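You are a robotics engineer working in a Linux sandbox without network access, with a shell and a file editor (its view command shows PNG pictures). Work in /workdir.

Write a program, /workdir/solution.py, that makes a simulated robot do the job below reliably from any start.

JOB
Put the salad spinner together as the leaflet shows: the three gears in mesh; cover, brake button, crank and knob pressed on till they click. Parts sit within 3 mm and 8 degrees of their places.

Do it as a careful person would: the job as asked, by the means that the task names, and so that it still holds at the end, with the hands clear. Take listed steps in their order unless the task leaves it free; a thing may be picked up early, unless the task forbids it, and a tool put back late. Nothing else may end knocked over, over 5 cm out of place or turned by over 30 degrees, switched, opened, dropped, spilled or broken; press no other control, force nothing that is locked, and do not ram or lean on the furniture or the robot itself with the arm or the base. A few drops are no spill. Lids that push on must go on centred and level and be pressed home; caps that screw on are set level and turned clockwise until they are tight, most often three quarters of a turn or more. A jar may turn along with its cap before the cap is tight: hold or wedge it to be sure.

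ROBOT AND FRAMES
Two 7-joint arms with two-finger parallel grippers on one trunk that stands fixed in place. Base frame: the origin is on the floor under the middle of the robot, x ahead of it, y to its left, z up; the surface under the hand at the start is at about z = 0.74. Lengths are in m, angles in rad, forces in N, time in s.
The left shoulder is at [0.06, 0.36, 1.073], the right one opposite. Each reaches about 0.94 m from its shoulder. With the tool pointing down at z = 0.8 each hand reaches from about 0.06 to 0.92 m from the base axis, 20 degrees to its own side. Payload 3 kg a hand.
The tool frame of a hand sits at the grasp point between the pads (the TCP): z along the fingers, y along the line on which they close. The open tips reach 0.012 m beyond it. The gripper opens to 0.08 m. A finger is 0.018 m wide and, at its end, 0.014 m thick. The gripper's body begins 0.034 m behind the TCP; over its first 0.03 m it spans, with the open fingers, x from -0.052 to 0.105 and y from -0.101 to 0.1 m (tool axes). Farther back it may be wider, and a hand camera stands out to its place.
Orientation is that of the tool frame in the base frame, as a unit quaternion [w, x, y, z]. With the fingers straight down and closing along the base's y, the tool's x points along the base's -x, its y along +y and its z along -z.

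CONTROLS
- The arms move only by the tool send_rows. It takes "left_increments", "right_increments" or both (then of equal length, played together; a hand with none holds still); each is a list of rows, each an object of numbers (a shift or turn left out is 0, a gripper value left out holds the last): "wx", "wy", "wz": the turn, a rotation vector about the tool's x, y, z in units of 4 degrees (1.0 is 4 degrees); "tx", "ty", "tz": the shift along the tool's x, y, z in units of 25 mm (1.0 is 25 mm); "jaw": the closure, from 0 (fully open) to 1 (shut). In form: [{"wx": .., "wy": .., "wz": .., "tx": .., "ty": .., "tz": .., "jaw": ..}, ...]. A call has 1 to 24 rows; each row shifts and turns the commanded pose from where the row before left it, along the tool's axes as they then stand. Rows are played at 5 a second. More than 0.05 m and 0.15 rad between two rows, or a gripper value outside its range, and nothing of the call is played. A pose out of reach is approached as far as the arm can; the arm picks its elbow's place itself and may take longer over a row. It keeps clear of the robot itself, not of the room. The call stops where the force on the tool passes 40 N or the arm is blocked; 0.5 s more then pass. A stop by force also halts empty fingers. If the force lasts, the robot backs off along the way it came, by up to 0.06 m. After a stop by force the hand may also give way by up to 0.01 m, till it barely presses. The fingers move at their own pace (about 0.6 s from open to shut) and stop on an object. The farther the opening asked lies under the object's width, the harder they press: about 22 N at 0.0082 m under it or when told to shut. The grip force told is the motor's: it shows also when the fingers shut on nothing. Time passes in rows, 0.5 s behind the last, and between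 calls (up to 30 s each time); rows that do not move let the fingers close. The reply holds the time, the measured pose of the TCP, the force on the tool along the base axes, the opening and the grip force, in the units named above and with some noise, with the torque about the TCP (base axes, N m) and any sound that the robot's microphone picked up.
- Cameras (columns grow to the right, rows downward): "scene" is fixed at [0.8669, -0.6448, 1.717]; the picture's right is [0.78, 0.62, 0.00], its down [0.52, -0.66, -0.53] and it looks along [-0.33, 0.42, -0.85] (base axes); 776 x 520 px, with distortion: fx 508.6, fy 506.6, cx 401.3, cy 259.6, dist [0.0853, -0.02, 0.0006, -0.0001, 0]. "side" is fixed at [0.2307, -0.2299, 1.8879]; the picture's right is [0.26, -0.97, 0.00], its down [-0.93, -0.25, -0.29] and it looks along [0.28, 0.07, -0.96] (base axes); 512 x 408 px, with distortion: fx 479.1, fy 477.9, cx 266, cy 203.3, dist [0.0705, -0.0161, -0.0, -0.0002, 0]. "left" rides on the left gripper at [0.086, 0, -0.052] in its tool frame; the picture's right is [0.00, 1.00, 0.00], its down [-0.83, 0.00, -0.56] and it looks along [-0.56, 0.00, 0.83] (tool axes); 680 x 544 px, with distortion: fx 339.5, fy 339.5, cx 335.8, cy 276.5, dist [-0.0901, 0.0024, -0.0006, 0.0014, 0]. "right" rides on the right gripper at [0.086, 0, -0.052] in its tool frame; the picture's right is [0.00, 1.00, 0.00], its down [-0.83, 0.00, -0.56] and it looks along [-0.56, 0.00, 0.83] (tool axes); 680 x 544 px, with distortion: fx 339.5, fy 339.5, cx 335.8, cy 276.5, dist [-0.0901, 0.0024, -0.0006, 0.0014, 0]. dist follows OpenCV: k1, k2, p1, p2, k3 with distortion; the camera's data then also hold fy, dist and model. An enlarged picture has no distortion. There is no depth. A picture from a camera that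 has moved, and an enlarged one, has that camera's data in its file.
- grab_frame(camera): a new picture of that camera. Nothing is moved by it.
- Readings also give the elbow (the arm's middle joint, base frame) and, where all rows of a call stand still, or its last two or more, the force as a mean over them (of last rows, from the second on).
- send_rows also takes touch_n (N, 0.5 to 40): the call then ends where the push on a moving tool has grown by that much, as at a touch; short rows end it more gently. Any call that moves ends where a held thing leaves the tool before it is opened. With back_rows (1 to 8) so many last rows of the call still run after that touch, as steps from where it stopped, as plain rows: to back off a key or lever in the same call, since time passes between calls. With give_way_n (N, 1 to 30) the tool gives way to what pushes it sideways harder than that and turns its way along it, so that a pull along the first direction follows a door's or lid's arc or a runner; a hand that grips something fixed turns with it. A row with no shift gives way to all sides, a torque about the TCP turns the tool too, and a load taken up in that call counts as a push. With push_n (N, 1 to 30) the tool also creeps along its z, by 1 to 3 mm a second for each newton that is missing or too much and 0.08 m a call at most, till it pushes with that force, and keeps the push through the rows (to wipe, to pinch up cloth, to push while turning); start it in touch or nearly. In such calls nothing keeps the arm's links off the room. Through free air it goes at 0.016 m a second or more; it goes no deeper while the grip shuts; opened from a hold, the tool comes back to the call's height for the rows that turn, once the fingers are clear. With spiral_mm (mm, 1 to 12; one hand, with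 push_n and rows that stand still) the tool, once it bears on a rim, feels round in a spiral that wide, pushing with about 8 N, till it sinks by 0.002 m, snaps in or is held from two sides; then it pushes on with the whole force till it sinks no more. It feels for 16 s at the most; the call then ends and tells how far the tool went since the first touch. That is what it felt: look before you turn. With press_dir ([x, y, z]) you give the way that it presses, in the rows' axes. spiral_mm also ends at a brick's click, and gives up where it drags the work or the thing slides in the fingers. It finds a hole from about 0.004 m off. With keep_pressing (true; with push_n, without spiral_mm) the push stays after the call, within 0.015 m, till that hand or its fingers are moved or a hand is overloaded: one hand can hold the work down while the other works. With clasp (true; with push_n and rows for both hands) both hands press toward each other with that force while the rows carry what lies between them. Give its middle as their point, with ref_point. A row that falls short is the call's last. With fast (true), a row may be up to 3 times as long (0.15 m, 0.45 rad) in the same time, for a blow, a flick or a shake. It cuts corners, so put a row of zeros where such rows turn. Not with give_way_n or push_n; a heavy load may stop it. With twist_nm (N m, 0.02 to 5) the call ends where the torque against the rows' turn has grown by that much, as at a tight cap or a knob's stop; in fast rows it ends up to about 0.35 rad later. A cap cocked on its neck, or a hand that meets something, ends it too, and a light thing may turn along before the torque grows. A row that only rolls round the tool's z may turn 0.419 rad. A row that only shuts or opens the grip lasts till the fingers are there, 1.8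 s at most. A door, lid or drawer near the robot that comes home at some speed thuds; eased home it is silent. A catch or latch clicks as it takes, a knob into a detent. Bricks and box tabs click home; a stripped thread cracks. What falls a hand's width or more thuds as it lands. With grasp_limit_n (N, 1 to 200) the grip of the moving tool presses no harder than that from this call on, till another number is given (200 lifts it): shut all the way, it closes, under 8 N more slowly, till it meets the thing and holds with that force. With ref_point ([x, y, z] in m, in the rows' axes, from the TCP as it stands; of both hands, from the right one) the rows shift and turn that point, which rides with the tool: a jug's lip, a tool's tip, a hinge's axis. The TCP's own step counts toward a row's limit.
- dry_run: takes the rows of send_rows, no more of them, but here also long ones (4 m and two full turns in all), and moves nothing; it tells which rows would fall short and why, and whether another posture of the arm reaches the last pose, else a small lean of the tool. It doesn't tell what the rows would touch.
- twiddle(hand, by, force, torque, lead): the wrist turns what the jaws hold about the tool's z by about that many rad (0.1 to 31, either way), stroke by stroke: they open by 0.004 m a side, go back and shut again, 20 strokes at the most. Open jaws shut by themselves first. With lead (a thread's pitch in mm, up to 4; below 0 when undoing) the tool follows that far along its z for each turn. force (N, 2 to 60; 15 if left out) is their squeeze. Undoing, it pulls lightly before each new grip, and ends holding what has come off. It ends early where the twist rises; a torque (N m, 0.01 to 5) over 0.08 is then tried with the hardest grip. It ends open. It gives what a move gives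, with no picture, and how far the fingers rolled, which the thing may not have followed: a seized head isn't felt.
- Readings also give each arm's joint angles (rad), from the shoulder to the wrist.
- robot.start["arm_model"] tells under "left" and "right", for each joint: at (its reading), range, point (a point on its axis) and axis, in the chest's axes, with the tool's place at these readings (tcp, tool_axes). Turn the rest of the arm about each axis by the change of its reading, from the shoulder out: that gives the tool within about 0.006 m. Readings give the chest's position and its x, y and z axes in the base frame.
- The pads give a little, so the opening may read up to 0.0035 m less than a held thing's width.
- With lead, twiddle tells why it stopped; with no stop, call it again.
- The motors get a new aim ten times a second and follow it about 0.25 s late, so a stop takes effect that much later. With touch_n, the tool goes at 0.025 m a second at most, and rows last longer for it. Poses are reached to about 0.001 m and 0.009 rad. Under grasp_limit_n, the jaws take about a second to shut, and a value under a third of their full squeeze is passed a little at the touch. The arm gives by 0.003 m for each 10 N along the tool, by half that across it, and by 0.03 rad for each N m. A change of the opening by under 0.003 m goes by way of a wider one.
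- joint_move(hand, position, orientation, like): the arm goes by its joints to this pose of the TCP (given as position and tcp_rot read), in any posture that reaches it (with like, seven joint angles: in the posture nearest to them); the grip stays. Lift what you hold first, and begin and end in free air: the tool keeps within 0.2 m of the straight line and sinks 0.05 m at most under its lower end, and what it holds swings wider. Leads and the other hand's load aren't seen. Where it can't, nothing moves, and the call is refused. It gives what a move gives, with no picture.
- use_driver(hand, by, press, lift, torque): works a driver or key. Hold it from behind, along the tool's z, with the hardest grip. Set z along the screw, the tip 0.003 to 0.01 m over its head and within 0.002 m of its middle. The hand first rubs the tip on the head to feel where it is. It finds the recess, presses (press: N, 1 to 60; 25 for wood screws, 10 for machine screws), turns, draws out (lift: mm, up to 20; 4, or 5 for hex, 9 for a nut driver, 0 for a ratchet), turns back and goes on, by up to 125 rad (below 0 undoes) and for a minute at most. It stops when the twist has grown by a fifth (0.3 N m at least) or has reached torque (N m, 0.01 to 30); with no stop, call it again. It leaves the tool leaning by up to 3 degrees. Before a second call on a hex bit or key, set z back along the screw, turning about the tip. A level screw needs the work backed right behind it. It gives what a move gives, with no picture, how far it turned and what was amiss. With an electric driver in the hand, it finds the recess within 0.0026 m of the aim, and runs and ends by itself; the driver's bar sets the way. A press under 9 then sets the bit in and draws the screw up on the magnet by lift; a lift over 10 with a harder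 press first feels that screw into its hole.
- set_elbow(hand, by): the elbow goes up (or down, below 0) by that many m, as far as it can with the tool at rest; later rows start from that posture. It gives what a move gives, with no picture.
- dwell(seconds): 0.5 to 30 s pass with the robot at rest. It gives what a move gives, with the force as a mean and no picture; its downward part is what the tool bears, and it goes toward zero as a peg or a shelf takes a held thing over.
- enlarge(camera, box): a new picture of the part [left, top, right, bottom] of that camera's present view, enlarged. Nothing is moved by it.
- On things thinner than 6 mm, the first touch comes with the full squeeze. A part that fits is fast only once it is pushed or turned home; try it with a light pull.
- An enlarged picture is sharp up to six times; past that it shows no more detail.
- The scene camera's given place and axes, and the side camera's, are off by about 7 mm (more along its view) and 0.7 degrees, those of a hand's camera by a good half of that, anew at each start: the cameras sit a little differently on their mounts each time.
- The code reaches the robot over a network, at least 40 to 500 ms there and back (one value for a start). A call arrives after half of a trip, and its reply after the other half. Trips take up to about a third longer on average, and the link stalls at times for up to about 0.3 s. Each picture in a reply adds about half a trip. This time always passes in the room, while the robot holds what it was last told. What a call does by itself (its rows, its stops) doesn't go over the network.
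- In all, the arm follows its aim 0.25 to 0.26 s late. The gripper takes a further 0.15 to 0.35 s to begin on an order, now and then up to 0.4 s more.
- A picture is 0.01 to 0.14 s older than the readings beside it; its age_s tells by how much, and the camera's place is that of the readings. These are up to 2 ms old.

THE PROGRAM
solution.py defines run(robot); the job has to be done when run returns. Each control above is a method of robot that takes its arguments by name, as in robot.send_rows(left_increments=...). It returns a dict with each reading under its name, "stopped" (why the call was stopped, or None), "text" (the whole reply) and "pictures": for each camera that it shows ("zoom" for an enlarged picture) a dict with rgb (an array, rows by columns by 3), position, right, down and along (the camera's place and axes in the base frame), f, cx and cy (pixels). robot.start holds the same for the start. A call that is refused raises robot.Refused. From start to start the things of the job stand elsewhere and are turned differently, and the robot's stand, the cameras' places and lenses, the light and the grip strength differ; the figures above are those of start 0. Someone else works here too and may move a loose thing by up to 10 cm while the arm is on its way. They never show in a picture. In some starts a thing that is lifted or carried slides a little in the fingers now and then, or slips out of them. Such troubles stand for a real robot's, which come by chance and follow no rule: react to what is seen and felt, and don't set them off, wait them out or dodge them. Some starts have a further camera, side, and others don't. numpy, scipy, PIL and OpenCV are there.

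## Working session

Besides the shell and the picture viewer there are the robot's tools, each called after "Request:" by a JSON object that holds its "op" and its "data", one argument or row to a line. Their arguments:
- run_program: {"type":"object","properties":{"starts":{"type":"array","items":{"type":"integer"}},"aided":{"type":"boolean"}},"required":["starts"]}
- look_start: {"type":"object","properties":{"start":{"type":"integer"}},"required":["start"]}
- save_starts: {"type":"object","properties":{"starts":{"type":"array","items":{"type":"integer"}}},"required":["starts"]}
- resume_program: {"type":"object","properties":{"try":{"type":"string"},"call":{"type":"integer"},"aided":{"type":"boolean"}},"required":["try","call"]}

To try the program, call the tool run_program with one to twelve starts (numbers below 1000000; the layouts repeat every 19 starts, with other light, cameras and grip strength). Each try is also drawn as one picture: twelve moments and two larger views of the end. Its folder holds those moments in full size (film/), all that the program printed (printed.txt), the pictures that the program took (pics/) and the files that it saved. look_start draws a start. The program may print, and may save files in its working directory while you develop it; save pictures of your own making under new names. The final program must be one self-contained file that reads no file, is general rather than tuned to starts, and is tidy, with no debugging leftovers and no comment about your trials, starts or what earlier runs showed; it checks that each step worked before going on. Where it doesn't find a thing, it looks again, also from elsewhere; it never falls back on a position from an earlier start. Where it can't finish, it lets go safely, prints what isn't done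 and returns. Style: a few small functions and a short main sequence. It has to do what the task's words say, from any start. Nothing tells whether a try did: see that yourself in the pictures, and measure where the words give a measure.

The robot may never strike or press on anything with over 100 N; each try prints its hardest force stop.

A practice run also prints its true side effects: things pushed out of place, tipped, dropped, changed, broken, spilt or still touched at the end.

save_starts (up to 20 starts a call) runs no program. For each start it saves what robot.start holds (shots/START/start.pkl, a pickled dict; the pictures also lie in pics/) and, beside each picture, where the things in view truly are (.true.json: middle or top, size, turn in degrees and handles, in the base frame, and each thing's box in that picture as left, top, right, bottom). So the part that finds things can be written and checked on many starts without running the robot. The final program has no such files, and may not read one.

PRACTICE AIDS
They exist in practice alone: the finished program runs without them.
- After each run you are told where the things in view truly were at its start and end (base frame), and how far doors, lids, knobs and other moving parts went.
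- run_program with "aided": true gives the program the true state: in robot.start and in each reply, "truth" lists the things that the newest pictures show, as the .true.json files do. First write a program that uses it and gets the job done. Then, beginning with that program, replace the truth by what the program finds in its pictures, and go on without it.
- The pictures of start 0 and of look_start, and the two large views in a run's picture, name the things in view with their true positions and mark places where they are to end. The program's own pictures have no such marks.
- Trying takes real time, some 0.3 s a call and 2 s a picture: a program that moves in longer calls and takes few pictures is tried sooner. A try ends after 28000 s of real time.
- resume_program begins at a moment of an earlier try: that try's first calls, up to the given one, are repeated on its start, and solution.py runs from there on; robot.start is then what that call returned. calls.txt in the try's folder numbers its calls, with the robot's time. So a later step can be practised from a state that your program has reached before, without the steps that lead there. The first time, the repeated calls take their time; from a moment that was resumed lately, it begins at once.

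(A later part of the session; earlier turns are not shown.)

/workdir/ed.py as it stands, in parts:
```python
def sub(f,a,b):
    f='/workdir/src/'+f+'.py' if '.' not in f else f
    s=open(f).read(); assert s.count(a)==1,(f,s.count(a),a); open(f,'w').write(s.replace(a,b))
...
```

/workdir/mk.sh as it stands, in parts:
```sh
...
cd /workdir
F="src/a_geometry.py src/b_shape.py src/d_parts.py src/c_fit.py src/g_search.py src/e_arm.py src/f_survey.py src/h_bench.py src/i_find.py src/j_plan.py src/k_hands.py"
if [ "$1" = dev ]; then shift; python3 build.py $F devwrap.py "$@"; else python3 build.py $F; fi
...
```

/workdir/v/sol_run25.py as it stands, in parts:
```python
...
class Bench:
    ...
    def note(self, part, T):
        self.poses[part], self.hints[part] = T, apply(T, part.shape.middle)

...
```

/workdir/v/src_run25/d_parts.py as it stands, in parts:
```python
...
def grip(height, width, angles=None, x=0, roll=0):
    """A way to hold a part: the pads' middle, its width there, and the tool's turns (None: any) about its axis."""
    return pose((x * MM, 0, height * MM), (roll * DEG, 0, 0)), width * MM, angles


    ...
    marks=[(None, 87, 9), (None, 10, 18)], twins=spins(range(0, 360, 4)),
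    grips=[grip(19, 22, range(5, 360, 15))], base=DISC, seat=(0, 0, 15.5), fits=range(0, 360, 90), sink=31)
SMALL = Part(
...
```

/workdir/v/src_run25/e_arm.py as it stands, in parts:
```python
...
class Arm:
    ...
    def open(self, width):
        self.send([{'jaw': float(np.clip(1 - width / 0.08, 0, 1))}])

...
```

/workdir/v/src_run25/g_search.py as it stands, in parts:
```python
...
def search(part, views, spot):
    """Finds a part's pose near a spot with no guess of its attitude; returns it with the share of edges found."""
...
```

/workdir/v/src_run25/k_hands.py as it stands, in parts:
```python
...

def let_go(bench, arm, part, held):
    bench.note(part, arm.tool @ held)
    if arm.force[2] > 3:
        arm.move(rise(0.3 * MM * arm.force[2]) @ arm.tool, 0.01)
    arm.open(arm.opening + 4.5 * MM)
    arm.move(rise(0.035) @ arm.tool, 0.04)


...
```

Request:
{"op": "run_program", "data": {
  "starts": [253,231,228,80,232,234,254,259],
  "aided": true
}}

```text
start 253: the program ran to its end; ended at 916 s after 598 calls; force stops 0; side effects: none; picture: runs/027_start253/film.png
truly, at the start (base frame, m): spinner bowl middle [0.631, -0.043, 0.784], turned -90.0 degrees; spinner basket middle [0.682, 0.319, 0.786], turned -90.0 degrees; drive disc middle [0.684, 0.141, 0.775], turned -90.0 degrees; spinner lid middle [0.679, -0.245, 0.768], turned -91.0 degrees; small gear middle [0.757, 0.466, 0.744], turned 58.0 degrees; idler gear middle [0.493, -0.024, 0.745], turned -154.0 degrees; large gear middle [0.504, 0.255, 0.772], turned -28.0 degrees; gear cover middle [0.639, -0.482, 0.771], turned -120.0 degrees; brake button middle [0.738, -0.377, 0.763], turned -39.0 degrees; spinner crank middle [0.448, -0.258, 0.753], turned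 107.0 degrees; spinner knob middle [0.556, -0.169, 0.766], turned -89.0 degrees; prep board middle [0.635, -0.322, 0.746], turned -91.0 degrees; prep board middle [0.634, 0.231, 0.746], turned -90.0 degrees
truly, at the end (base frame, m): spinner bowl middle [0.63, -0.043, 0.784], turned -89.0 degrees; spinner basket middle [0.63, -0.043, 0.782], turned -90.0 degrees; drive disc middle [0.63, -0.043, 0.829], turned -30.0 degrees; spinner lid middle [0.629, -0.043, 0.838], turned -118.0 degrees; small gear middle [0.757, 0.466, 0.744], turned 58.0 degrees; idler gear middle [0.493, -0.024, 0.745], turned -154.0 degrees; large gear middle [0.504, 0.255, 0.772], turned -28.0 degrees; gear cover middle [0.639, -0.482, 0.771], turned -120.0 degrees; brake button middle [0.738, -0.377, 0.763], turned -39.0 degrees; spinner crank middle [0.448, -0.258, 0.753], turned 107.0 degrees; spinner knob middle [0.556, -0.169, 0.766], turned -89.0 degrees
Stopped because experiment done. Not fitted: lid, small gear, idler gear, large gear, cover, brake button, crank, knob.

start 231: the program ran to its end; ended at 1055 s after 651 calls; force stops 1, the hardest at 40 N; side effects: none; picture: runs/027_start231/film.png
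truly, at the start (base frame, m): spinner bowl middle [0.546, -0.044, 0.784], turned -89.0 degrees; spinner basket middle [0.584, 0.362, 0.786], turned -132.0 degrees; drive disc middle [0.584, 0.141, 0.775], turned -90.0 degrees; spinner lid middle [0.575, -0.237, 0.768], turned -90.0 degrees; small gear middle [0.412, 0.449, 0.744], turned -47.0 degrees; idler gear middle [0.385, 0.397, 0.745], turned 89.0 degrees; large gear middle [0.451, 0.133, 0.772], turned -144.0 degrees; gear cover middle [0.645, -0.428, 0.771], turned 104.0 degrees; brake button middle [0.696, -0.287, 0.751], turned -25.0 degrees; spinner crank middle [0.363, -0.033, 0.753], turned 19.0 degrees; spinner knob middle [0.518, -0.522, 0.754], turned -57.0 degrees; prep board middle [0.533, -0.316, 0.746], turned -90.0 degrees; prep board middle [0.534, 0.231, 0.746], turned -90.0 degrees; spinner leaflet middle [0.828, -0.062, 0.873], turned -89.0 degrees
truly, at the end (base frame, m): spinner bowl middle [0.553, -0.046, 0.784], turned -86.0 degrees; spinner basket middle [0.553, -0.046, 0.782], turned -119.0 degrees; drive disc middle [0.554, -0.046, 0.829], turned -59.0 degrees; spinner lid middle [0.554, -0.046, 0.838], turned -56.0 degrees; small gear middle [0.412, 0.449, 0.744], turned -47.0 degrees; idler gear middle [0.385, 0.397, 0.745], turned 89.0 degrees; large gear middle [0.451, 0.133, 0.772], turned -144.0 degrees; gear cover middle [0.645, -0.428, 0.771], turned 104.0 degrees; brake button middle [0.696, -0.287, 0.751], turned -25.0 degrees; spinner crank middle [0.363, -0.033, 0.753], turned 19.0 degrees; spinner knob middle [0.518, -0.522, 0.754], turned -57.0 degrees
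basket: it slipped out of the fingers
Stopped because experiment done. Not fitted: lid, small gear, idler gear, large gear, cover, brake button, crank, knob.

start 228: the program ran to its end; ended at 889 s after 590 calls; force stops 0; side effects: none; picture: runs/027_start228/film.png
truly, at the start (base frame, m): spinner bowl middle [0.596, -0.099, 0.784], turned -89.0 degrees; spinner basket middle [0.656, 0.299, 0.786], turned -14.0 degrees; drive disc middle [0.667, 0.09, 0.775], turned -180.0 degrees; spinner lid middle [0.632, -0.307, 0.768], turned -176.0 degrees; small gear middle [0.418, 0.33, 0.744], turned -113.0 degrees; idler gear middle [0.452, 0.071, 0.754], turned -156.0 degrees; large gear middle [0.519, 0.118, 0.772], turned 176.0 degrees; gear cover middle [0.666, -0.553, 0.769], turned -113.0 degrees; brake button middle [0.541, -0.526, 0.763], turned 44.0 degrees; spinner crank middle [0.441, -0.102, 0.753], turned -64.0 degrees; spinner knob middle [0.557, -0.448, 0.766], turned 38.0 degrees; prep board middle [0.587, -0.37, 0.746], turned -91.0 degrees; prep board middle [0.59, 0.179, 0.746], turned -91.0 degrees; spinner leaflet middle [0.873, -0.023, 0.873], turned -93.0 degrees
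truly, at the end (base frame, m): spinner bowl middle [0.599, -0.1, 0.784], turned -87.0 degrees; spinner basket middle [0.598, -0.1, 0.782], turned 2.0 degrees; drive disc middle [0.599, -0.1, 0.829], turned -176.0 degrees; spinner lid middle [0.599, -0.101, 0.838], turned -81.0 degrees; small gear middle [0.418, 0.33, 0.744], turned -113.0 degrees; idler gear middle [0.452, 0.071, 0.754], turned -156.0 degrees; large gear middle [0.519, 0.118, 0.772], turned 176.0 degrees; gear cover middle [0.666, -0.553, 0.769], turned -113.0 degrees; brake button middle [0.541, -0.526, 0.763], turned 44.0 degrees; spinner crank middle [0.441, -0.102, 0.753], turned -64.0 degrees; spinner knob middle [0.557, -0.448, 0.766], turned 38.0 degrees
Stopped because experiment done. Not fitted: lid, small gear, idler gear, large gear, cover, brake button, crank, knob.

start 80: the program ran to its end; ended at 912 s after 606 calls; force stops 1, the hardest at 40 N; side effects: none; picture: runs/027_start80/film.png
truly, at the start (base frame, m): spinner bowl middle [0.639, -0.095, 0.784], turned -90.0 degrees; spinner basket middle [0.694, 0.37, 0.783], turned -165.0 degrees; drive disc middle [0.684, 0.091, 0.775], turned -90.0 degrees; spinner lid middle [0.676, -0.293, 0.768], turned -90.0 degrees; small gear middle [0.45, 0.096, 0.744], turned 48.0 degrees; idler gear middle [0.475, 0.035, 0.745], turned -171.0 degrees; large gear middle [0.514, 0.386, 0.76], turned -34.0 degrees; gear cover middle [0.703, -0.576, 0.767], turned -115.0 degrees; brake button middle [0.486, -0.488, 0.751], turned 95.0 degrees; spinner crank middle [0.467, -0.243, 0.753], turned 8.0 degrees; spinner knob middle [0.557, -0.337, 0.766], turned 55.0 degrees; prep board middle [0.634, 0.181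, 0.746], turned -90.0 degrees; prep board middle [0.634, -0.371, 0.746], turned -90.0 degrees
truly, at the end (base frame, m): spinner bowl middle [0.641, -0.094, 0.784], turned -91.0 degrees; spinner basket middle [0.64, -0.095, 0.782], turned -179.0 degrees; drive disc middle [0.641, -0.094, 0.829], turned -59.0 degrees; spinner lid middle [0.641, -0.095, 0.838], turned -62.0 degrees; small gear middle [0.45, 0.096, 0.744], turned 48.0 degrees; idler gear middle [0.475, 0.035, 0.745], turned -171.0 degrees; large gear middle [0.514, 0.386, 0.76], turned -34.0 degrees; gear cover middle [0.703, -0.576, 0.767], turned -115.0 degrees; brake button middle [0.486, -0.488, 0.751], turned 95.0 degrees; spinner crank middle [0.467, -0.243, 0.753], turned 8.0 degrees; spinner knob middle [0.557, -0.337, 0.766], turned 55.0 degrees
Stopped because experiment done. Not fitted: lid, small gear, idler gear, large gear, cover, brake button, crank, knob.

start 232: the program ran to its end; ended at 979 s after 626 calls; force stops 0; side effects: none; picture: runs/027_start232/film.png
truly, at the start (base frame, m): spinner bowl middle [0.639, -0.095, 0.784], turned -90.0 degrees; spinner basket middle [0.694, 0.371, 0.783], turned -165.0 degrees; drive disc middle [0.684, 0.091, 0.775], turned -90.0 degrees; spinner lid middle [0.676, -0.293, 0.768], turned -90.0 degrees; small gear middle [0.449, 0.096, 0.744], turned 48.0 degrees; idler gear middle [0.475, 0.035, 0.745], turned -171.0 degrees; large gear middle [0.514, 0.386, 0.76], turned -34.0 degrees; gear cover middle [0.703, -0.575, 0.767], turned -115.0 degrees; brake button middle [0.486, -0.488, 0.751], turned 95.0 degrees; spinner crank middle [0.467, -0.243, 0.753], turned 8.0 degrees; spinner knob middle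 [0.557, -0.337, 0.766], turned 55.0 degrees; prep board middle [0.634, 0.181, 0.746], turned -90.0 degrees; prep board middle [0.634, -0.371, 0.746], turned -90.0 degrees
truly, at the end (base frame, m): spinner bowl middle [0.642, -0.096, 0.784], turned -90.0 degrees; spinner basket middle [0.642, -0.097, 0.782], turned -159.0 degrees; drive disc middle [0.642, -0.096, 0.829], turned -98.0 degrees; spinner lid middle [0.641, -0.096, 0.838], turned -87.0 degrees; small gear middle [0.449, 0.096, 0.744], turned 48.0 degrees; idler gear middle [0.475, 0.035, 0.745], turned -171.0 degrees; large gear middle [0.514, 0.386, 0.76], turned -34.0 degrees; gear cover middle [0.703, -0.575, 0.767], turned -115.0 degrees; brake button middle [0.486, -0.488, 0.751], turned 95.0 degrees; spinner crank middle [0.467, -0.243, 0.753], turned 8.0 degrees; spinner knob middle [0.557, -0.337, 0.766], turned 55.0 degrees
lid: it is no longer where it was seen
Stopped because experiment done. Not fitted: lid, small gear, idler gear, large gear, cover, brake button, crank, knob.

start 234: the program ran to its end; ended at 982 s after 606 calls; force stops 0; side effects: none; picture: runs/027_start234/film.png
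truly, at the start (base frame, m): spinner bowl middle [0.631, -0.043, 0.784], turned -90.0 degrees; spinner basket middle [0.682, 0.319, 0.786], turned -90.0 degrees; drive disc middle [0.684, 0.141, 0.775], turned -90.0 degrees; spinner lid middle [0.679, -0.245, 0.768], turned -91.0 degrees; small gear middle [0.757, 0.466, 0.744], turned 58.0 degrees; idler gear middle [0.493, -0.024, 0.745], turned -154.0 degrees; large gear middle [0.504, 0.255, 0.772], turned -28.0 degrees; gear cover middle [0.639, -0.482, 0.771], turned -120.0 degrees; brake button middle [0.738, -0.377, 0.763], turned -39.0 degrees; spinner crank middle [0.448, -0.258, 0.753], turned 107.0 degrees; spinner knob middle [0.556, -0.169, 0.766], turned -89.0 degrees; prep board middle [0.635, -0.322, 0.746], turned -91.0 degrees; prep board middle [0.634, 0.231, 0.746], turned -90.0 degrees
truly, at the end (base frame, m): spinner bowl middle [0.631, -0.04, 0.784], turned -84.0 degrees; spinner basket middle [0.631, -0.04, 0.782], turned -82.0 degrees; drive disc middle [0.631, -0.04, 0.829], turned -82.0 degrees; spinner lid middle [0.632, -0.04, 0.838], turned -83.0 degrees; small gear middle [0.757, 0.466, 0.744], turned 58.0 degrees; idler gear middle [0.493, -0.024, 0.745], turned -154.0 degrees; large gear middle [0.504, 0.255, 0.772], turned -28.0 degrees; gear cover middle [0.639, -0.482, 0.771], turned -120.0 degrees; brake button middle [0.738, -0.377, 0.763], turned -39.0 degrees; spinner crank middle [0.448, -0.258, 0.753], turned 107.0 degrees; spinner knob middle [0.556, -0.169, 0.766], turned -89.0 degrees
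Stopped because experiment done. Not fitted: lid, small gear, idler gear, large gear, cover, brake button, crank, knob.

start 254: the program ran to its end; ended at 988 s after 633 calls; force stops 3, the hardest at 40 N; side effects: none; picture: runs/027_start254/film.png
truly, at the start (base frame, m): spinner bowl middle [0.595, -0.037, 0.784], turned -84.0 degrees; spinner basket middle [0.622, 0.355, 0.786], turned 158.0 degrees; drive disc middle [0.638, 0.155, 0.775], turned -90.0 degrees; spinner lid middle [0.618, -0.243, 0.768], turned -90.0 degrees; small gear middle [0.398, 0.277, 0.744], turned -169.0 degrees; idler gear middle [0.413, 0.173, 0.745], turned 43.0 degrees; large gear middle [0.447, -0.052, 0.76], turned 23.0 degrees; gear cover middle [0.548, -0.516, 0.766], turned -177.0 degrees; brake button middle [0.395, -0.234, 0.751], turned 142.0 degrees; spinner crank middle [0.453, -0.355, 0.765], turned -60.0 degrees; spinner knob middle [0.594, -0.412, 0.766], turned -28.0 degrees; prep board middle [0.588, 0.245, 0.746], turned -90.0 degrees; prep board middle [0.576, -0.321, 0.746], turned -90.0 degrees
truly, at the end (base frame, m): spinner bowl middle [0.592, -0.03, 0.784], turned -83.0 degrees; spinner basket middle [0.592, -0.031, 0.782], turned 154.0 degrees; drive disc middle [0.592, -0.031, 0.829], turned -26.0 degrees; spinner lid middle [0.592, -0.031, 0.838], turned -115.0 degrees; small gear middle [0.398, 0.277, 0.744], turned -169.0 degrees; idler gear middle [0.413, 0.173, 0.745], turned 43.0 degrees; large gear middle [0.447, -0.052, 0.76], turned 23.0 degrees; gear cover middle [0.548, -0.516, 0.766], turned -177.0 degrees; brake button middle [0.395, -0.234, 0.751], turned 142.0 degrees; spinner crank middle [0.453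, -0.355, 0.765], turned -60.0 degrees; spinner knob middle [0.594, -0.412, 0.766], turned -28.0 degrees
basket: it is no longer where it was seen
Stopped because experiment done. Not fitted: lid, small gear, idler gear, large gear, cover, brake button, crank, knob.

start 259: the program ran to its end; ended at 883 s after 607 calls; force stops 0; side effects: none; picture: runs/027_start259/film.png
truly, at the start (base frame, m): spinner bowl middle [0.486, -0.033, 0.784], turned -85.0 degrees; spinner basket middle [0.422, 0.481, 0.78], turned 31.0 degrees; drive disc middle [0.505, 0.249, 0.775], turned -104.0 degrees; spinner lid middle [0.521, -0.244, 0.768], turned -89.0 degrees; small gear middle [0.696, 0.267, 0.744], turned -86.0 degrees; idler gear middle [0.294, 0.182, 0.745], turned 50.0 degrees; large gear middle [0.334, -0.074, 0.76], turned 67.0 degrees; gear cover middle [0.558, -0.464, 0.771], turned -134.0 degrees; brake button middle [0.365, -0.306, 0.763], turned 36.0 degrees; spinner crank middle [0.302, -0.195, 0.753], turned -146.0 degrees; spinner knob middle [0.362, -0.476, 0.766], turned -90.0 degrees; prep board middle [0.48, -0.322, 0.746], turned -89.0 degrees; spinner leaflet middle [0.763, -0.004, 0.873], turned -98.0 degrees; prep board middle [0.472, 0.263, 0.746], turned -92.0 degrees
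truly, at the end (base frame, m): spinner bowl middle [0.486, -0.034, 0.784], turned -84.0 degrees; spinner basket middle [0.486, -0.034, 0.782], turned 30.0 degrees; drive disc middle [0.485, -0.034, 0.829], turned -90.0 degrees; spinner lid middle [0.486, -0.033, 0.838], turned -84.0 degrees; small gear middle [0.696, 0.267, 0.744], turned -86.0 degrees; idler gear middle [0.294, 0.182, 0.745], turned 50.0 degrees; large gear middle [0.334, -0.074, 0.76], turned 67.0 degrees; gear cover middle [0.558, -0.464, 0.771], turned -134.0 degrees; brake button middle [0.365, -0.306, 0.763], turned 36.0 degrees; spinner crank middle [0.302, -0.195, 0.753], turned -146.0 degrees; spinner knob middle [0.362, -0.476, 0.766], turned -90.0 degrees
Stopped because experiment done. Not fitted: lid, small gear, idler gear, large gear, cover, brake button, crank, knob.
```

```bash
cd /workdir; grep -h TOP runs/027_*/trace.txt | cut -c12-; grep -H -A3 HARDSTOP runs/027_*/trace.txt | grep -E "HARDSTOP|REL" | sed -E 's/runs.027_//; s/stopped in row.*measured one//' | cut -c1-150; python3 - <<'EOF'
import glob,re,collections,numpy as np
D=collections.defaultdict(list)
for f in glob.glob('/workdir/runs/027_*/trace.txt'):
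    for l in open(f):
        m=re.search(r'REL gap (\S+) real (\S+) relieve (\d) F (\S+) ok (\d) excess (\S+) after (\S+)',l)
        if m: D[m[1],m[3]].append([float(x) for x in m.groups()])
for k in sorted(D):
    v=np.array(D[k]); print(k,len(v),'stops',int((v[:,4]==0).sum()),'excess>1',int((abs(v[:,5])>1).sum()),'real %.1f'%v[:,1].mean(),'after %.1f'%v[:,6].mean())
EOF
```

```text
 TOP 844.6 real grip 844.8
 TOP 843.8 real grip 844.4
    HARDSTOP insert lid stopped in row 1 (right hand): the force on the tool passed its limit at 40 N (the readings are from after the stop); the commanded pose is now the measured one {'right_increments': 1}
 TOP 843.9 real grip 845.2
 TOP 844.0 real grip 845.0
 TOP 843.9 real grip 844.0
    HARDSTOP insert lid stopped in row 1 (right hand): the force on the tool passed its limit at 40 N (the readings are from after the stop); the commanded pose is now the measured one {'right_increments': 1}
 TOP 843.9 real grip 845.0
    HARDSTOP insert lid stopped in row 1 (right hand): the force on the tool passed its limit at 40 N (the readings are from after the stop); the commanded pose is now the measured one {'right_increments': 1}
    HARDSTOP insert lid stopped in row 1 (right hand): the force on the tool passed its limit at 40 N (the readings are from after the stop); the commanded pose is now the measured one {'right_increments': 1}
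 TOP 843.9 real grip 844.3
 TOP 843.7 real grip 844.9
    HARDSTOP insert lid stopped in row 1 (right hand): the force on the tool passed its limit at 40 N (the readings are from after the stop); the commanded pose is now the measured one {'right_increments': 1}
start231/trace.txt:  727 #431     HARDSTOP insert lid  {'right_increments': 1}
start231/trace.txt-  734 #435  REL gap 0.3 real 0.1 relieve 0 F 3.4 ok 1 excess -0.6 after -0.2
start254/trace.txt:  351 #189     HARDSTOP insert lid  {'right_increments': 1}
start254/trace.txt:  408 #228     HARDSTOP insert lid  {'right_increments': 1}
start254/trace.txt-  408 #228  REL gap 1.8 real 0.4 relieve 0 F 2.8 ok 0 excess 0.5 after 0.1
start254/trace.txt:  791 #498     HARDSTOP insert lid  {'right_increments': 1}
start254/trace.txt-  791 #498  REL gap 0.3 real 0.0 relieve 0 F 3.4 ok 0 excess 3.5 after 0.2
start80/trace.txt:  577 #357     HARDSTOP insert lid  {'right_increments': 1}
start80/trace.txt-  577 #357  REL gap 0.3 real 0.1 relieve 1 F 3.4 ok 0 excess 0.2 after 0.1
('0.3', '0') 48 stops 1 excess>1 1 real 0.2 after 0.0
('0.3', '1') 48 stops 1 excess>1 0 real 0.3 after 0.2
('1.0', '0') 48 stops 0 excess>1 0 real 0.9 after 0.1
('1.0', '1') 48 stops 0 excess>1 0 real 1.0 after 0.7
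('1.8', '0') 48 stops 1 excess>1 0 real 1.7 after 0.7
('1.8', '1') 48 stops 0 excess>1 0 real 1.8 after 1.4
```

```bash
cd /workdir && python3 - <<'EOF'
from ed import *
sub('src/d_parts.py','grips=[grip(19, 22, range(5, 360, 15))]','grips=[grip(19.8, 22, range(5, 360, 15))]')
sub('src/k_hands.py','''def let_go(bench, arm, part, held):
    bench.note(part, arm.tool @ held)
    if arm.force[2] > 3:''','''def let_go(bench, arm, part, held):
    """Eases off the push, so that the fingertips do not scrape as they open, and lifts the hand."""
    bench.note(part, arm.tool @ held)
    if arm.force[2] > 1.5:''')
EOF
python3 fake.py 0 3 7 2>&1 | cut -c1-260 | tail -4; ./mk.sh final; awk 'length>120' solution.py | wc -l; cp solution.py v/sol_run28.py; cp -r src v/src_run28; diff v/sol_run25.py solution.py
```

```text
0: bas:l0/0 dis:l0/0 lid:r0/0 sma:l0/0 idl:r0/0 lar:r0/0 cov:r0/-0 bra:r0/0 cra:r0/0 kno:r0/0 153 s 22
3: bas:l0/0 dis:l0/0 lid:r0/0 sma:l0/0 idl:l0/0 lar:r0/0 cov:r0/0 bra:r0/0 cra:r0/0 kno:r0/0 154 s 21
7: bas:l0/0 dis:l0/0 lid:r0/0 sma:l0/0 idl:r0/0 lar:r0/0 cov:r0/0 bra:r0/0 cra:r0/0 kno:r0/0 156 s 21
1560 solution.py
0
282c282
<     grips=[grip(19, 22, range(5, 360, 15))], base=DISC, seat=(0, 0, 15.5), fits=range(0, 360, 90), sink=31)
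---
>     grips=[grip(19.8, 22, range(5, 360, 15))], base=DISC, seat=(0, 0, 15.5), fits=range(0, 360, 90), sink=31)
1071c1071
<         fit = other if other[1] > fit[1] + 0.04 else fit
---
>         fit = other if other[1] > fit[1] + 0.04 and tilt_of(other[0]) < 10 * DEG else fit
1404a1405
>     """Eases off the push, so that the fingertips do not scrape as they open, and lifts the hand."""
1406c1407
<     if arm.force[2] > 3:
---
>     if arm.force[2] > 1.5:
```

Request:
{"op": "run_program", "data": {
  "starts": [1026,1027,1028,1029,1030,1031,1032,1033,1034,1035,1036,1037]
}}

```text
start 1026: the program ran to its end; ended at 812 s after 467 calls; force stops 0; side effects: none; picture: runs/028_start1026/film.png
truly, at the start (base frame, m): spinner bowl middle [0.596, -0.099, 0.784], turned -89.0 degrees; spinner basket middle [0.656, 0.299, 0.786], turned -14.0 degrees; drive disc middle [0.667, 0.09, 0.775], turned -180.0 degrees; spinner lid middle [0.632, -0.307, 0.768], turned -176.0 degrees; small gear middle [0.418, 0.33, 0.744], turned -113.0 degrees; idler gear middle [0.452, 0.071, 0.754], turned -156.0 degrees; large gear middle [0.519, 0.118, 0.772], turned 176.0 degrees; gear cover middle [0.666, -0.553, 0.769], turned -113.0 degrees; brake button middle [0.541, -0.526, 0.763], turned 44.0 degrees; spinner crank middle [0.441, -0.102, 0.753], turned -64.0 degrees; spinner knob middle [0.557, -0.448, 0.766], turned 38.0 degrees; prep board middle [0.587, -0.37, 0.746], turned -91.0 degrees; prep board middle [0.59, 0.179, 0.746], turned -91.0 degrees; spinner leaflet middle [0.873, -0.023, 0.873], turned -93.0 degrees
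truly, at the end (base frame, m): spinner bowl middle [0.598, -0.1, 0.784], turned -88.0 degrees; spinner basket middle [0.598, -0.1, 0.782], turned 1.0 degrees; drive disc middle [0.598, -0.1, 0.829], turned -178.0 degrees; spinner lid middle [0.597, -0.1, 0.838], turned -86.0 degrees; small gear middle [0.597, -0.1, 0.847], turned -88.0 degrees; idler gear middle [0.617, -0.114, 0.847], turned 127.0 degrees; large gear middle [0.601, -0.145, 0.863], turned -177.0 degrees; gear cover middle [0.599, -0.128, 0.851], turned -86.0 degrees; brake button middle [0.593, -0.046, 0.843], turned 53.0 degrees; spinner crank middle [0.6, -0.127, 0.884], turned 93.0 degrees; spinner knob middle [0.6, -0.107, 0.892], turned 40.0 degrees
The salad spinner is put together.

start 1027: the program ran to its end; ended at 990 s after 497 calls; force stops 0; side effects: none; picture: runs/028_start1027/film.png
truly, at the start (base frame, m): spinner bowl middle [0.589, 0.005, 0.784], turned -90.0 degrees; spinner basket middle [0.641, 0.426, 0.786], turned 77.0 degrees; drive disc middle [0.634, 0.191, 0.775], turned -90.0 degrees; spinner lid middle [0.626, -0.193, 0.768], turned -90.0 degrees; small gear middle [0.427, 0.372, 0.744], turned -28.0 degrees; idler gear middle [0.453, 0.454, 0.752], turned 22.0 degrees; large gear middle [0.437, 0.075, 0.76], turned 38.0 degrees; gear cover middle [0.714, -0.405, 0.769], turned -55.0 degrees; brake button middle [0.458, -0.309, 0.763], turned -102.0 degrees; spinner crank middle [0.404, -0.112, 0.753], turned -74.0 degrees; spinner knob middle [0.411, -0.237, 0.752], turned -99.0 degrees; prep board middle [0.584, -0.271, 0.746], turned -90.0 degrees; prep board middle [0.584, 0.281, 0.746], turned -90.0 degrees; spinner leaflet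 middle [0.889, 0.026, 0.873], turned -75.0 degrees
truly, at the end (base frame, m): spinner bowl middle [0.589, 0.005, 0.784], turned -90.0 degrees; spinner basket middle [0.589, 0.005, 0.782], turned 62.0 degrees; drive disc middle [0.589, 0.005, 0.829], turned -60.0 degrees; spinner lid middle [0.589, 0.006, 0.838], turned -59.0 degrees; small gear middle [0.588, 0.005, 0.847], turned -60.0 degrees; idler gear middle [0.613, 0.002, 0.847], turned 63.0 degrees; large gear middle [0.612, -0.033, 0.863], turned 27.0 degrees; gear cover middle [0.603, -0.018, 0.851], turned -59.0 degrees; brake button middle [0.561, 0.052, 0.843], turned -100.0 degrees; spinner crank middle [0.604, -0.017, 0.884], turned 117.0 degrees; spinner knob middle [0.596, 0.001, 0.892], turned -180.0 degrees
The salad spinner is put together.

start 1028: the program ran to its end; ended at 1067 s after 636 calls; force stops 0; side effects: none; picture: runs/028_start1028/film.png
truly, at the start (base frame, m): spinner bowl middle [0.486, -0.094, 0.784], turned -94.0 degrees; spinner basket middle [0.58, 0.351, 0.786], turned -46.0 degrees; drive disc middle [0.533, 0.132, 0.775], turned 28.0 degrees; spinner lid middle [0.526, -0.293, 0.768], turned -90.0 degrees; small gear middle [0.328, 0.104, 0.744], turned 49.0 degrees; idler gear middle [0.302, 0.26, 0.745], turned 75.0 degrees; large gear middle [0.388, 0.368, 0.767], turned 64.0 degrees; gear cover middle [0.631, -0.479, 0.768], turned 179.0 degrees; brake button middle [0.616, -0.172, 0.751], turned 111.0 degrees; spinner crank middle [0.295, -0.204, 0.753], turned -43.0 degrees; spinner knob middle [0.391, -0.313, 0.766], turned -125.0 degrees; spinner leaflet middle [0.783, -0.133, 0.873], turned -78.0 degrees; prep board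 middle [0.48, 0.187, 0.746], turned -87.0 degrees; prep board middle [0.484, -0.371, 0.746], turned -90.0 degrees
truly, at the end (base frame, m): spinner bowl middle [0.486, -0.093, 0.784], turned -93.0 degrees; spinner basket middle [0.487, -0.093, 0.782], turned -59.0 degrees; drive disc middle [0.486, -0.093, 0.829], turned 1.0 degrees; spinner lid middle [0.486, -0.093, 0.838], turned -89.0 degrees; small gear middle [0.486, -0.093, 0.847], turned 91.0 degrees; idler gear middle [0.505, -0.108, 0.847], turned 92.0 degrees; large gear middle [0.487, -0.138, 0.863], turned 91.0 degrees; gear cover middle [0.486, -0.121, 0.851], turned -90.0 degrees; brake button middle [0.485, -0.039, 0.843], turned 81.0 degrees; spinner crank middle [0.487, -0.12, 0.884], turned 91.0 degrees; spinner knob middle [0.486, -0.1, 0.892], turned -125.0 degrees
basket: it slipped out of the fingers
disc: it slipped out of the fingers
idler gear: it slipped out of the fingers
The salad spinner is put together.

start 1029: the program ran to its end; ended at 945 s after 495 calls; force stops 0; side effects: none; picture: runs/028_start1029/film.png
truly, at the start (base frame, m): spinner bowl middle [0.546, -0.044, 0.784], turned -89.0 degrees; spinner basket middle [0.584, 0.362, 0.786], turned -132.0 degrees; drive disc middle [0.584, 0.141, 0.775], turned -90.0 degrees; spinner lid middle [0.575, -0.237, 0.768], turned -90.0 degrees; small gear middle [0.412, 0.449, 0.744], turned -47.0 degrees; idler gear middle [0.385, 0.397, 0.745], turned 89.0 degrees; large gear middle [0.451, 0.133, 0.772], turned -144.0 degrees; gear cover middle [0.645, -0.428, 0.771], turned 104.0 degrees; brake button middle [0.696, -0.287, 0.751], turned -25.0 degrees; spinner crank middle [0.363,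 -0.033, 0.753], turned 19.0 degrees; spinner knob middle [0.518, -0.522, 0.754], turned -57.0 degrees; prep board middle [0.533, -0.316, 0.746], turned -90.0 degrees; prep board middle [0.534, 0.231, 0.746], turned -90.0 degrees; spinner leaflet middle [0.828, -0.062, 0.873], turned -89.0 degrees
truly, at the end (base frame, m): spinner bowl middle [0.546, -0.043, 0.784], turned -89.0 degrees; spinner basket middle [0.546, -0.043, 0.782], turned -120.0 degrees; drive disc middle [0.546, -0.043, 0.829], turned -60.0 degrees; spinner lid middle [0.546, -0.044, 0.838], turned -61.0 degrees; small gear middle [0.545, -0.043, 0.847], turned -61.0 degrees; idler gear middle [0.571, -0.048, 0.847], turned 95.0 degrees; large gear middle [0.568, -0.083, 0.863], turned -158.0 degrees; gear cover middle [0.56, -0.068, 0.851], turned -60.0 degrees; brake button middle [0.52, 0.004, 0.843], turned 30.0 degrees; spinner crank middle [0.562, -0.066, 0.884], turned 112.0 degrees; spinner knob middle [0.555, -0.048, 0.892], turned -64.0 degrees
The salad spinner is put together.

start 1030: the program ran to its end; ended at 970 s after 467 calls; force stops 0; side effects: none; picture: runs/028_start1030/film.png
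truly, at the start (base frame, m): spinner bowl middle [0.639, -0.095, 0.784], turned -90.0 degrees; spinner basket middle [0.694, 0.37, 0.783], turned -165.0 degrees; drive disc middle [0.684, 0.091, 0.775], turned -90.0 degrees; spinner lid middle [0.676, -0.293, 0.768], turned -90.0 degrees; small gear middle [0.45, 0.096, 0.744], turned 48.0 degrees; idler gear middle [0.475, 0.035, 0.745], turned -171.0 degrees; large gear middle [0.514, 0.386, 0.76], turned -34.0 degrees; gear cover middle [0.703, -0.576, 0.767], turned -115.0 degrees; brake button middle [0.486, -0.488, 0.751], turned 95.0 degrees; spinner crank middle [0.467, -0.243, 0.753], turned 8.0 degrees; spinner knob middle [0.557, -0.337, 0.766], turned 55.0 degrees; prep board middle [0.634, -0.371, 0.746], turned -90.0 degrees; prep board middle [0.634, 0.181, 0.746], turned -90.0 degrees; spinner leaflet middle [0.928, -0.087, 0.873], turned -101.0 degrees
truly, at the end (base frame, m): spinner bowl middle [0.639, -0.095, 0.784], turned -90.0 degrees; spinner basket middle [0.639, -0.094, 0.782], turned -179.0 degrees; drive disc middle [0.64, -0.094, 0.829], turned -119.0 degrees; spinner lid middle [0.64, -0.094, 0.838], turned -119.0 degrees; small gear middle [0.64, -0.094, 0.847], turned 62.0 degrees; idler gear middle [0.649, -0.118, 0.847], turned -87.0 degrees; large gear middle [0.618, -0.133, 0.862], turned -32.0 degrees; gear cover middle [0.627, -0.119, 0.851], turned -120.0 degrees; brake button middle [0.667, -0.047, 0.843], turned 156.0 degrees; spinner crank middle [0.628, -0.118, 0.884], turned 58.0 degrees; spinner knob middle [0.638, -0.101, 0.892], turned 53.0 degrees
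The salad spinner is put together.

start 1031: the program ran to its end; ended at 953 s after 510 calls; force stops 0; side effects: none; picture: runs/028_start1031/film.png
truly, at the start (base frame, m): spinner bowl middle [0.618, -0.102, 0.784], turned 6.0 degrees; spinner basket middle [0.7, 0.288, 0.786], turned 66.0 degrees; drive disc middle [0.634, 0.091, 0.775], turned -90.0 degrees; spinner lid middle [0.615, -0.311, 0.768], turned -91.0 degrees; small gear middle [0.425, 0.224, 0.744], turned -15.0 degrees; idler gear middle [0.488, 0.069, 0.757], turned 66.0 degrees; large gear middle [0.396, 0.035, 0.76], turned 135.0 degrees; gear cover middle [0.478, -0.572, 0.768], turned 117.0 degrees; brake button middle [0.741, -0.441, 0.751], turned 7.0 degrees; spinner crank middle [0.399, -0.401, 0.753], turned 97.0 degrees; spinner knob middle [0.491, -0.26, 0.766], turned 120.0 degrees; prep board middle [0.584, 0.181, 0.746], turned -90.0 degrees; prep board middle [0.573, -0.388, 0.746], turned -91.0 degrees
truly, at the end (base frame, m): spinner bowl middle [0.551, -0.132, 0.784], turned 5.0 degrees; spinner basket middle [0.55, -0.131, 0.782], turned 59.0 degrees; drive disc middle [0.551, -0.132, 0.829], turned -122.0 degrees; spinner lid middle [0.551, -0.132, 0.838], turned -118.0 degrees; small gear middle [0.551, -0.132, 0.847], turned -124.0 degrees; idler gear middle [0.56, -0.154, 0.847], turned 66.0 degrees; large gear middle [0.531, -0.172, 0.863], turned 151.0 degrees; gear cover middle [0.538, -0.156, 0.851], turned -117.0 degrees; brake button middle [0.577, -0.084, 0.843], turned 0.0 degrees; spinner crank middle [0.539, -0.156, 0.884], turned 61.0 degrees; spinner knob middle [0.549, -0.139, 0.892], turned 116.0 degrees
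The salad spinner is put together.

start 1032: the program ran to its end; ended at 811 s after 464 calls; force stops 0; side effects: none; picture: runs/028_start1032/film.png
truly, at the start (base frame, m): spinner bowl middle [0.631, -0.043, 0.784], turned -90.0 degrees; spinner basket middle [0.682, 0.319, 0.786], turned -90.0 degrees; drive disc middle [0.684, 0.141, 0.775], turned -90.0 degrees; spinner lid middle [0.679, -0.245, 0.768], turned -91.0 degrees; small gear middle [0.757, 0.466, 0.744], turned 58.0 degrees; idler gear middle [0.493, -0.024, 0.745], turned -154.0 degrees; large gear middle [0.504, 0.255, 0.772], turned -28.0 degrees; gear cover middle [0.639, -0.482, 0.771], turned -120.0 degrees; brake button middle [0.738, -0.377, 0.763], turned -39.0 degrees; spinner crank middle [0.448, -0.258, 0.753], turned 107.0 degrees; spinner knob middle [0.556, -0.169, 0.766], turned -89.0 degrees; prep board middle [0.634, 0.231, 0.746], turned -90.0 degrees; prep board middle [0.635, -0.322, 0.746], turned -91.0 degrees; spinner leaflet middle [0.931, -0.073, 0.873], turned -98.0 degrees
truly, at the end (base frame, m): spinner bowl middle [0.632, -0.042, 0.784], turned -90.0 degrees; spinner basket middle [0.632, -0.042, 0.782], turned -94.0 degrees; drive disc middle [0.632, -0.043, 0.829], turned -31.0 degrees; spinner lid middle [0.632, -0.043, 0.838], turned -120.0 degrees; small gear middle [0.632, -0.043, 0.847], turned 58.0 degrees; idler gear middle [0.641, -0.067, 0.847], turned -88.0 degrees; large gear middle [0.61, -0.082, 0.863], turned -32.0 degrees; gear cover middle [0.618, -0.068, 0.851], turned -119.0 degrees; brake button middle [0.659, 0.004, 0.843], turned -35.0 degrees; spinner crank middle [0.619, -0.067, 0.884], turned 59.0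 degrees; spinner knob middle [0.629, -0.05, 0.892], turned -92.0 degrees
The salad spinner is put together.

start 1033: the program ran to its end; ended at 1074 s after 524 calls; force stops 0; side effects: none; picture: runs/028_start1033/film.png
truly, at the start (base frame, m): spinner bowl middle [0.595, -0.037, 0.784], turned -84.0 degrees; spinner basket middle [0.622, 0.355, 0.786], turned 158.0 degrees; drive disc middle [0.638, 0.155, 0.775], turned -90.0 degrees; spinner lid middle [0.618, -0.243, 0.768], turned -90.0 degrees; small gear middle [0.398, 0.277, 0.744], turned -169.0 degrees; idler gear middle [0.413, 0.173, 0.745], turned 43.0 degrees; large gear middle [0.447, -0.052, 0.76], turned 23.0 degrees; gear cover middle [0.548, -0.516, 0.766], turned -177.0 degrees; brake button middle [0.395, -0.234, 0.751], turned 142.0 degrees; spinner crank middle [0.453, -0.355, 0.765], turned -60.0 degrees; spinner knob middle [0.594, -0.412, 0.766], turned -28.0 degrees; prep board middle [0.576, -0.321, 0.746], turned -90.0 degrees; prep board middle [0.588, 0.245, 0.746], turned -90.0 degrees; spinner leaflet middle [0.895, -0.039, 0.873], turned -76.0 degrees
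truly, at the end (base frame, m): spinner bowl middle [0.644, -0.051, 0.784], turned -82.0 degrees; spinner basket middle [0.644, -0.05, 0.782], turned 152.0 degrees; drive disc middle [0.644, -0.051, 0.829], turned -87.0 degrees; spinner lid middle [0.644, -0.05, 0.838], turned -88.0 degrees; small gear middle [0.643, -0.051, 0.847], turned -85.0 degrees; idler gear middle [0.664, -0.065, 0.847], turned 29.0 degrees; large gear middle [0.645, -0.095, 0.863], turned 4.0 degrees; gear cover middle [0.645, -0.078, 0.851], turned -88.0 degrees; brake button middle [0.642, 0.004, 0.843], turned 145.0 degrees; spinner crank middle [0.644, -0.077, 0.884], turned 94.0 degrees; spinner knob middle [0.643, -0.058, 0.892], turned -23.0 degrees
small gear: it slipped out of the fingers
The salad spinner is put together.

start 1034: the program ran to its end; ended at 1155 s after 566 calls; force stops 0; side effects: none; picture: runs/028_start1034/film.png
truly, at the start (base frame, m): spinner bowl middle [0.68, -0.045, 0.784], turned -90.0 degrees; spinner basket middle [0.777, 0.325, 0.786], turned 88.0 degrees; drive disc middle [0.747, 0.14, 0.775], turned -170.0 degrees; spinner lid middle [0.726, -0.243, 0.768], turned -90.0 degrees; small gear middle [0.561, 0.265, 0.756], turned 70.0 degrees; idler gear middle [0.547, -0.098, 0.745], turned 97.0 degrees; large gear middle [0.568, 0.41, 0.769], turned 168.0 degrees; gear cover middle [0.812, -0.475, 0.768], turned 102.0 degrees; brake button middle [0.501, -0.271, 0.751], turned -88.0 degrees; spinner crank middle [0.54, -0.263, 0.753], turned -82.0 degrees; spinner knob middle [0.66, -0.395, 0.766], turned 127.0 degrees; prep board middle [0.684, -0.321, 0.746], turned -90.0 degrees; prep board middle [0.684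, 0.231, 0.746], turned -90.0 degrees
truly, at the end (base frame, m): spinner bowl middle [0.679, -0.045, 0.784], turned -90.0 degrees; spinner basket middle [0.679, -0.045, 0.782], turned 88.0 degrees; drive disc middle [0.679, -0.045, 0.829], turned -156.0 degrees; spinner lid middle [0.679, -0.045, 0.838], turned -60.0 degrees; small gear middle [0.679, -0.045, 0.847], turned 107.0 degrees; idler gear middle [0.704, -0.049, 0.847], turned 109.0 degrees; large gear middle [0.702, -0.084, 0.863], turned 123.0 degrees; gear cover middle [0.693, -0.069, 0.851], turned -60.0 degrees; brake button middle [0.652, 0.002, 0.843], turned -57.0 degrees; spinner crank middle [0.695, -0.067, 0.884], turned 117.0 degrees; spinner knob middle [0.686, -0.05, 0.892], turned 129.0 degrees
basket: it is no longer where it was seen
The salad spinner is put together.

start 1035: the program ran to its end; ended at 1024 s after 585 calls; force stops 0; side effects: none; picture: runs/028_start1035/film.png
truly, at the start (base frame, m): spinner bowl middle [0.72, -0.15, 0.784], turned 2.0 degrees; spinner basket middle [0.828, 0.236, 0.784], turned -151.0 degrees; drive disc middle [0.763, 0.049, 0.775], turned 90.0 degrees; spinner lid middle [0.726, -0.343, 0.768], turned -90.0 degrees; small gear middle [0.671, 0.267, 0.756], turned 176.0 degrees; idler gear middle [0.511, 0.136, 0.745], turned -60.0 degrees; large gear middle [0.527, 0.004, 0.766], turned -89.0 degrees; gear cover middle [0.768, -0.615, 0.767], turned -78.0 degrees; brake button middle [0.633, -0.623, 0.751], turned -26.0 degrees; spinner crank middle [0.515, -0.336, 0.753], turned 161.0 degrees; spinner knob middle [0.506, -0.253, 0.754], turned 125.0 degrees; prep board middle [0.684, 0.131, 0.746], turned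 -90.0 degrees; prep board middle [0.684, -0.421, 0.746], turned -90.0 degrees
truly, at the end (base frame, m): spinner bowl middle [0.78, -0.153, 0.784], turned 1.0 degrees; spinner basket middle [0.78, -0.154, 0.782], turned -147.0 degrees; drive disc middle [0.78, -0.153, 0.829], turned 148.0 degrees; spinner lid middle [0.78, -0.154, 0.838], turned -123.0 degrees; small gear middle [0.78, -0.154, 0.847], turned -122.0 degrees; idler gear middle [0.787, -0.177, 0.847], turned -121.0 degrees; large gear middle [0.755, -0.191, 0.863], turned -125.0 degrees; gear cover middle [0.764, -0.177, 0.851], turned -123.0 degrees; brake button middle [0.809, -0.108, 0.843], turned -31.0 degrees; spinner crank middle [0.765, -0.176, 0.884], turned 55.0 degrees; spinner knob middle [0.776, -0.16, 0.892], turned 128.0 degrees
The salad spinner is put together.

start 1036: the program ran to its end; ended at 715 s after 405 calls; force stops 0; side effects: none; picture: runs/028_start1036/film.png
truly, at the start (base frame, m): spinner bowl middle [0.641, 0.002, 0.784], turned -93.0 degrees; spinner basket middle [0.722, 0.464, 0.784], turned -90.0 degrees; drive disc middle [0.623, 0.189, 0.775], turned 88.0 degrees; spinner lid middle [0.679, -0.254, 0.768], turned -89.0 degrees; small gear middle [0.497, 0.123, 0.752], turned -70.0 degrees; idler gear middle [0.447, 0.242, 0.745], turned 144.0 degrees; large gear middle [0.478, 0.378, 0.766], turned -170.0 degrees; gear cover middle [0.678, -0.473, 0.766], turned -10.0 degrees; brake button middle [0.459, -0.046, 0.751], turned 92.0 degrees; spinner crank middle [0.514, -0.471, 0.753], turned 86.0 degrees; spinner knob middle [0.468, -0.37, 0.752], turned -89.0 degrees; prep board middle [0.634, -0.271, 0.746], turned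 -90.0 degrees; prep board middle [0.634, 0.281, 0.746], turned -90.0 degrees
truly, at the end (base frame, m): spinner bowl middle [0.639, 0.003, 0.784], turned -91.0 degrees; spinner basket middle [0.639, 0.002, 0.782], turned -86.0 degrees; drive disc middle [0.638, 0.002, 0.829], turned 94.0 degrees; spinner lid middle [0.639, 0.003, 0.838], turned -90.0 degrees; small gear middle [0.638, 0.099, 0.744], turned -58.0 degrees; idler gear middle [0.447, 0.242, 0.745], turned 144.0 degrees; large gear middle [0.478, 0.378, 0.766], turned -170.0 degrees; gear cover middle [0.678, -0.473, 0.766], turned -10.0 degrees; brake button middle [0.459, -0.046, 0.751], turned 92.0 degrees; spinner crank middle [0.514, -0.471, 0.753], turned 86.0 degrees; spinner knob middle [0.468, -0.37, 0.752], turned -89.0 degrees
small gear: it slipped out of the fingers
small gear: there is no way to take hold of it
small gear: there is no way to take hold of it
small gear: there is no way to take hold of it
small gear: there is no way to take hold of it
small gear: there is no way to take hold of it
small gear: there is no way to take hold of it
small gear: there is no way to take hold of it
small gear: there is no way to take hold of it
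small gear: there is no way to take hold of it
small gear: there is no way to take hold of it
small gear: there is no way to take hold of it
small gear: there is no way to take hold of it
Stopped because the small gear would not go into its place. Not fitted: small gear, idler gear, large gear, cover, brake button, crank, knob.

start 1037: the program ran to its end; ended at 947 s after 501 calls; force stops 0; side effects: none; picture: runs/028_start1037/film.png
truly, at the start (base frame, m): spinner bowl middle [0.689, -0.045, 0.784], turned -90.0 degrees; spinner basket middle [0.809, 0.36, 0.786], turned 42.0 degrees; drive disc middle [0.728, 0.141, 0.775], turned 11.0 degrees; spinner lid middle [0.726, -0.243, 0.768], turned -90.0 degrees; small gear middle [0.583, 0.279, 0.756], turned 54.0 degrees; idler gear middle [0.547, 0.139, 0.751], turned -108.0 degrees; large gear middle [0.596, 0.434, 0.76], turned -28.0 degrees; gear cover middle [0.702, -0.431, 0.771], turned -81.0 degrees; brake button middle [0.472, -0.192, 0.75], turned 80.0 degrees; spinner crank middle [0.534, -0.271, 0.76], turned 166.0 degrees; spinner knob middle [0.53, -0.47, 0.754], turned -118.0 degrees; prep board middle [0.684, -0.321, 0.746], turned -90.0 degrees; prep board middle [0.695, 0.236, 0.746], turned -93.0 degrees
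truly, at the end (base frame, m): spinner bowl middle [0.689, -0.046, 0.784], turned -90.0 degrees; spinner basket middle [0.689, -0.046, 0.782], turned 35.0 degrees; drive disc middle [0.689, -0.046, 0.829], turned 32.0 degrees; spinner lid middle [0.689, -0.045, 0.838], turned -62.0 degrees; small gear middle [0.689, -0.046, 0.847], turned 122.0 degrees; idler gear middle [0.713, -0.05, 0.847], turned -124.0 degrees; large gear middle [0.71, -0.085, 0.863], turned -62.0 degrees; gear cover middle [0.702, -0.07, 0.851], turned -63.0 degrees; brake button middle [0.664, 0.003, 0.843], turned 158.0 degrees; spinner crank middle [0.701, -0.069, 0.884], turned 118.0 degrees; spinner knob middle [0.692, -0.052, 0.892], turned -122.0 degrees
The salad spinner is put together.
```

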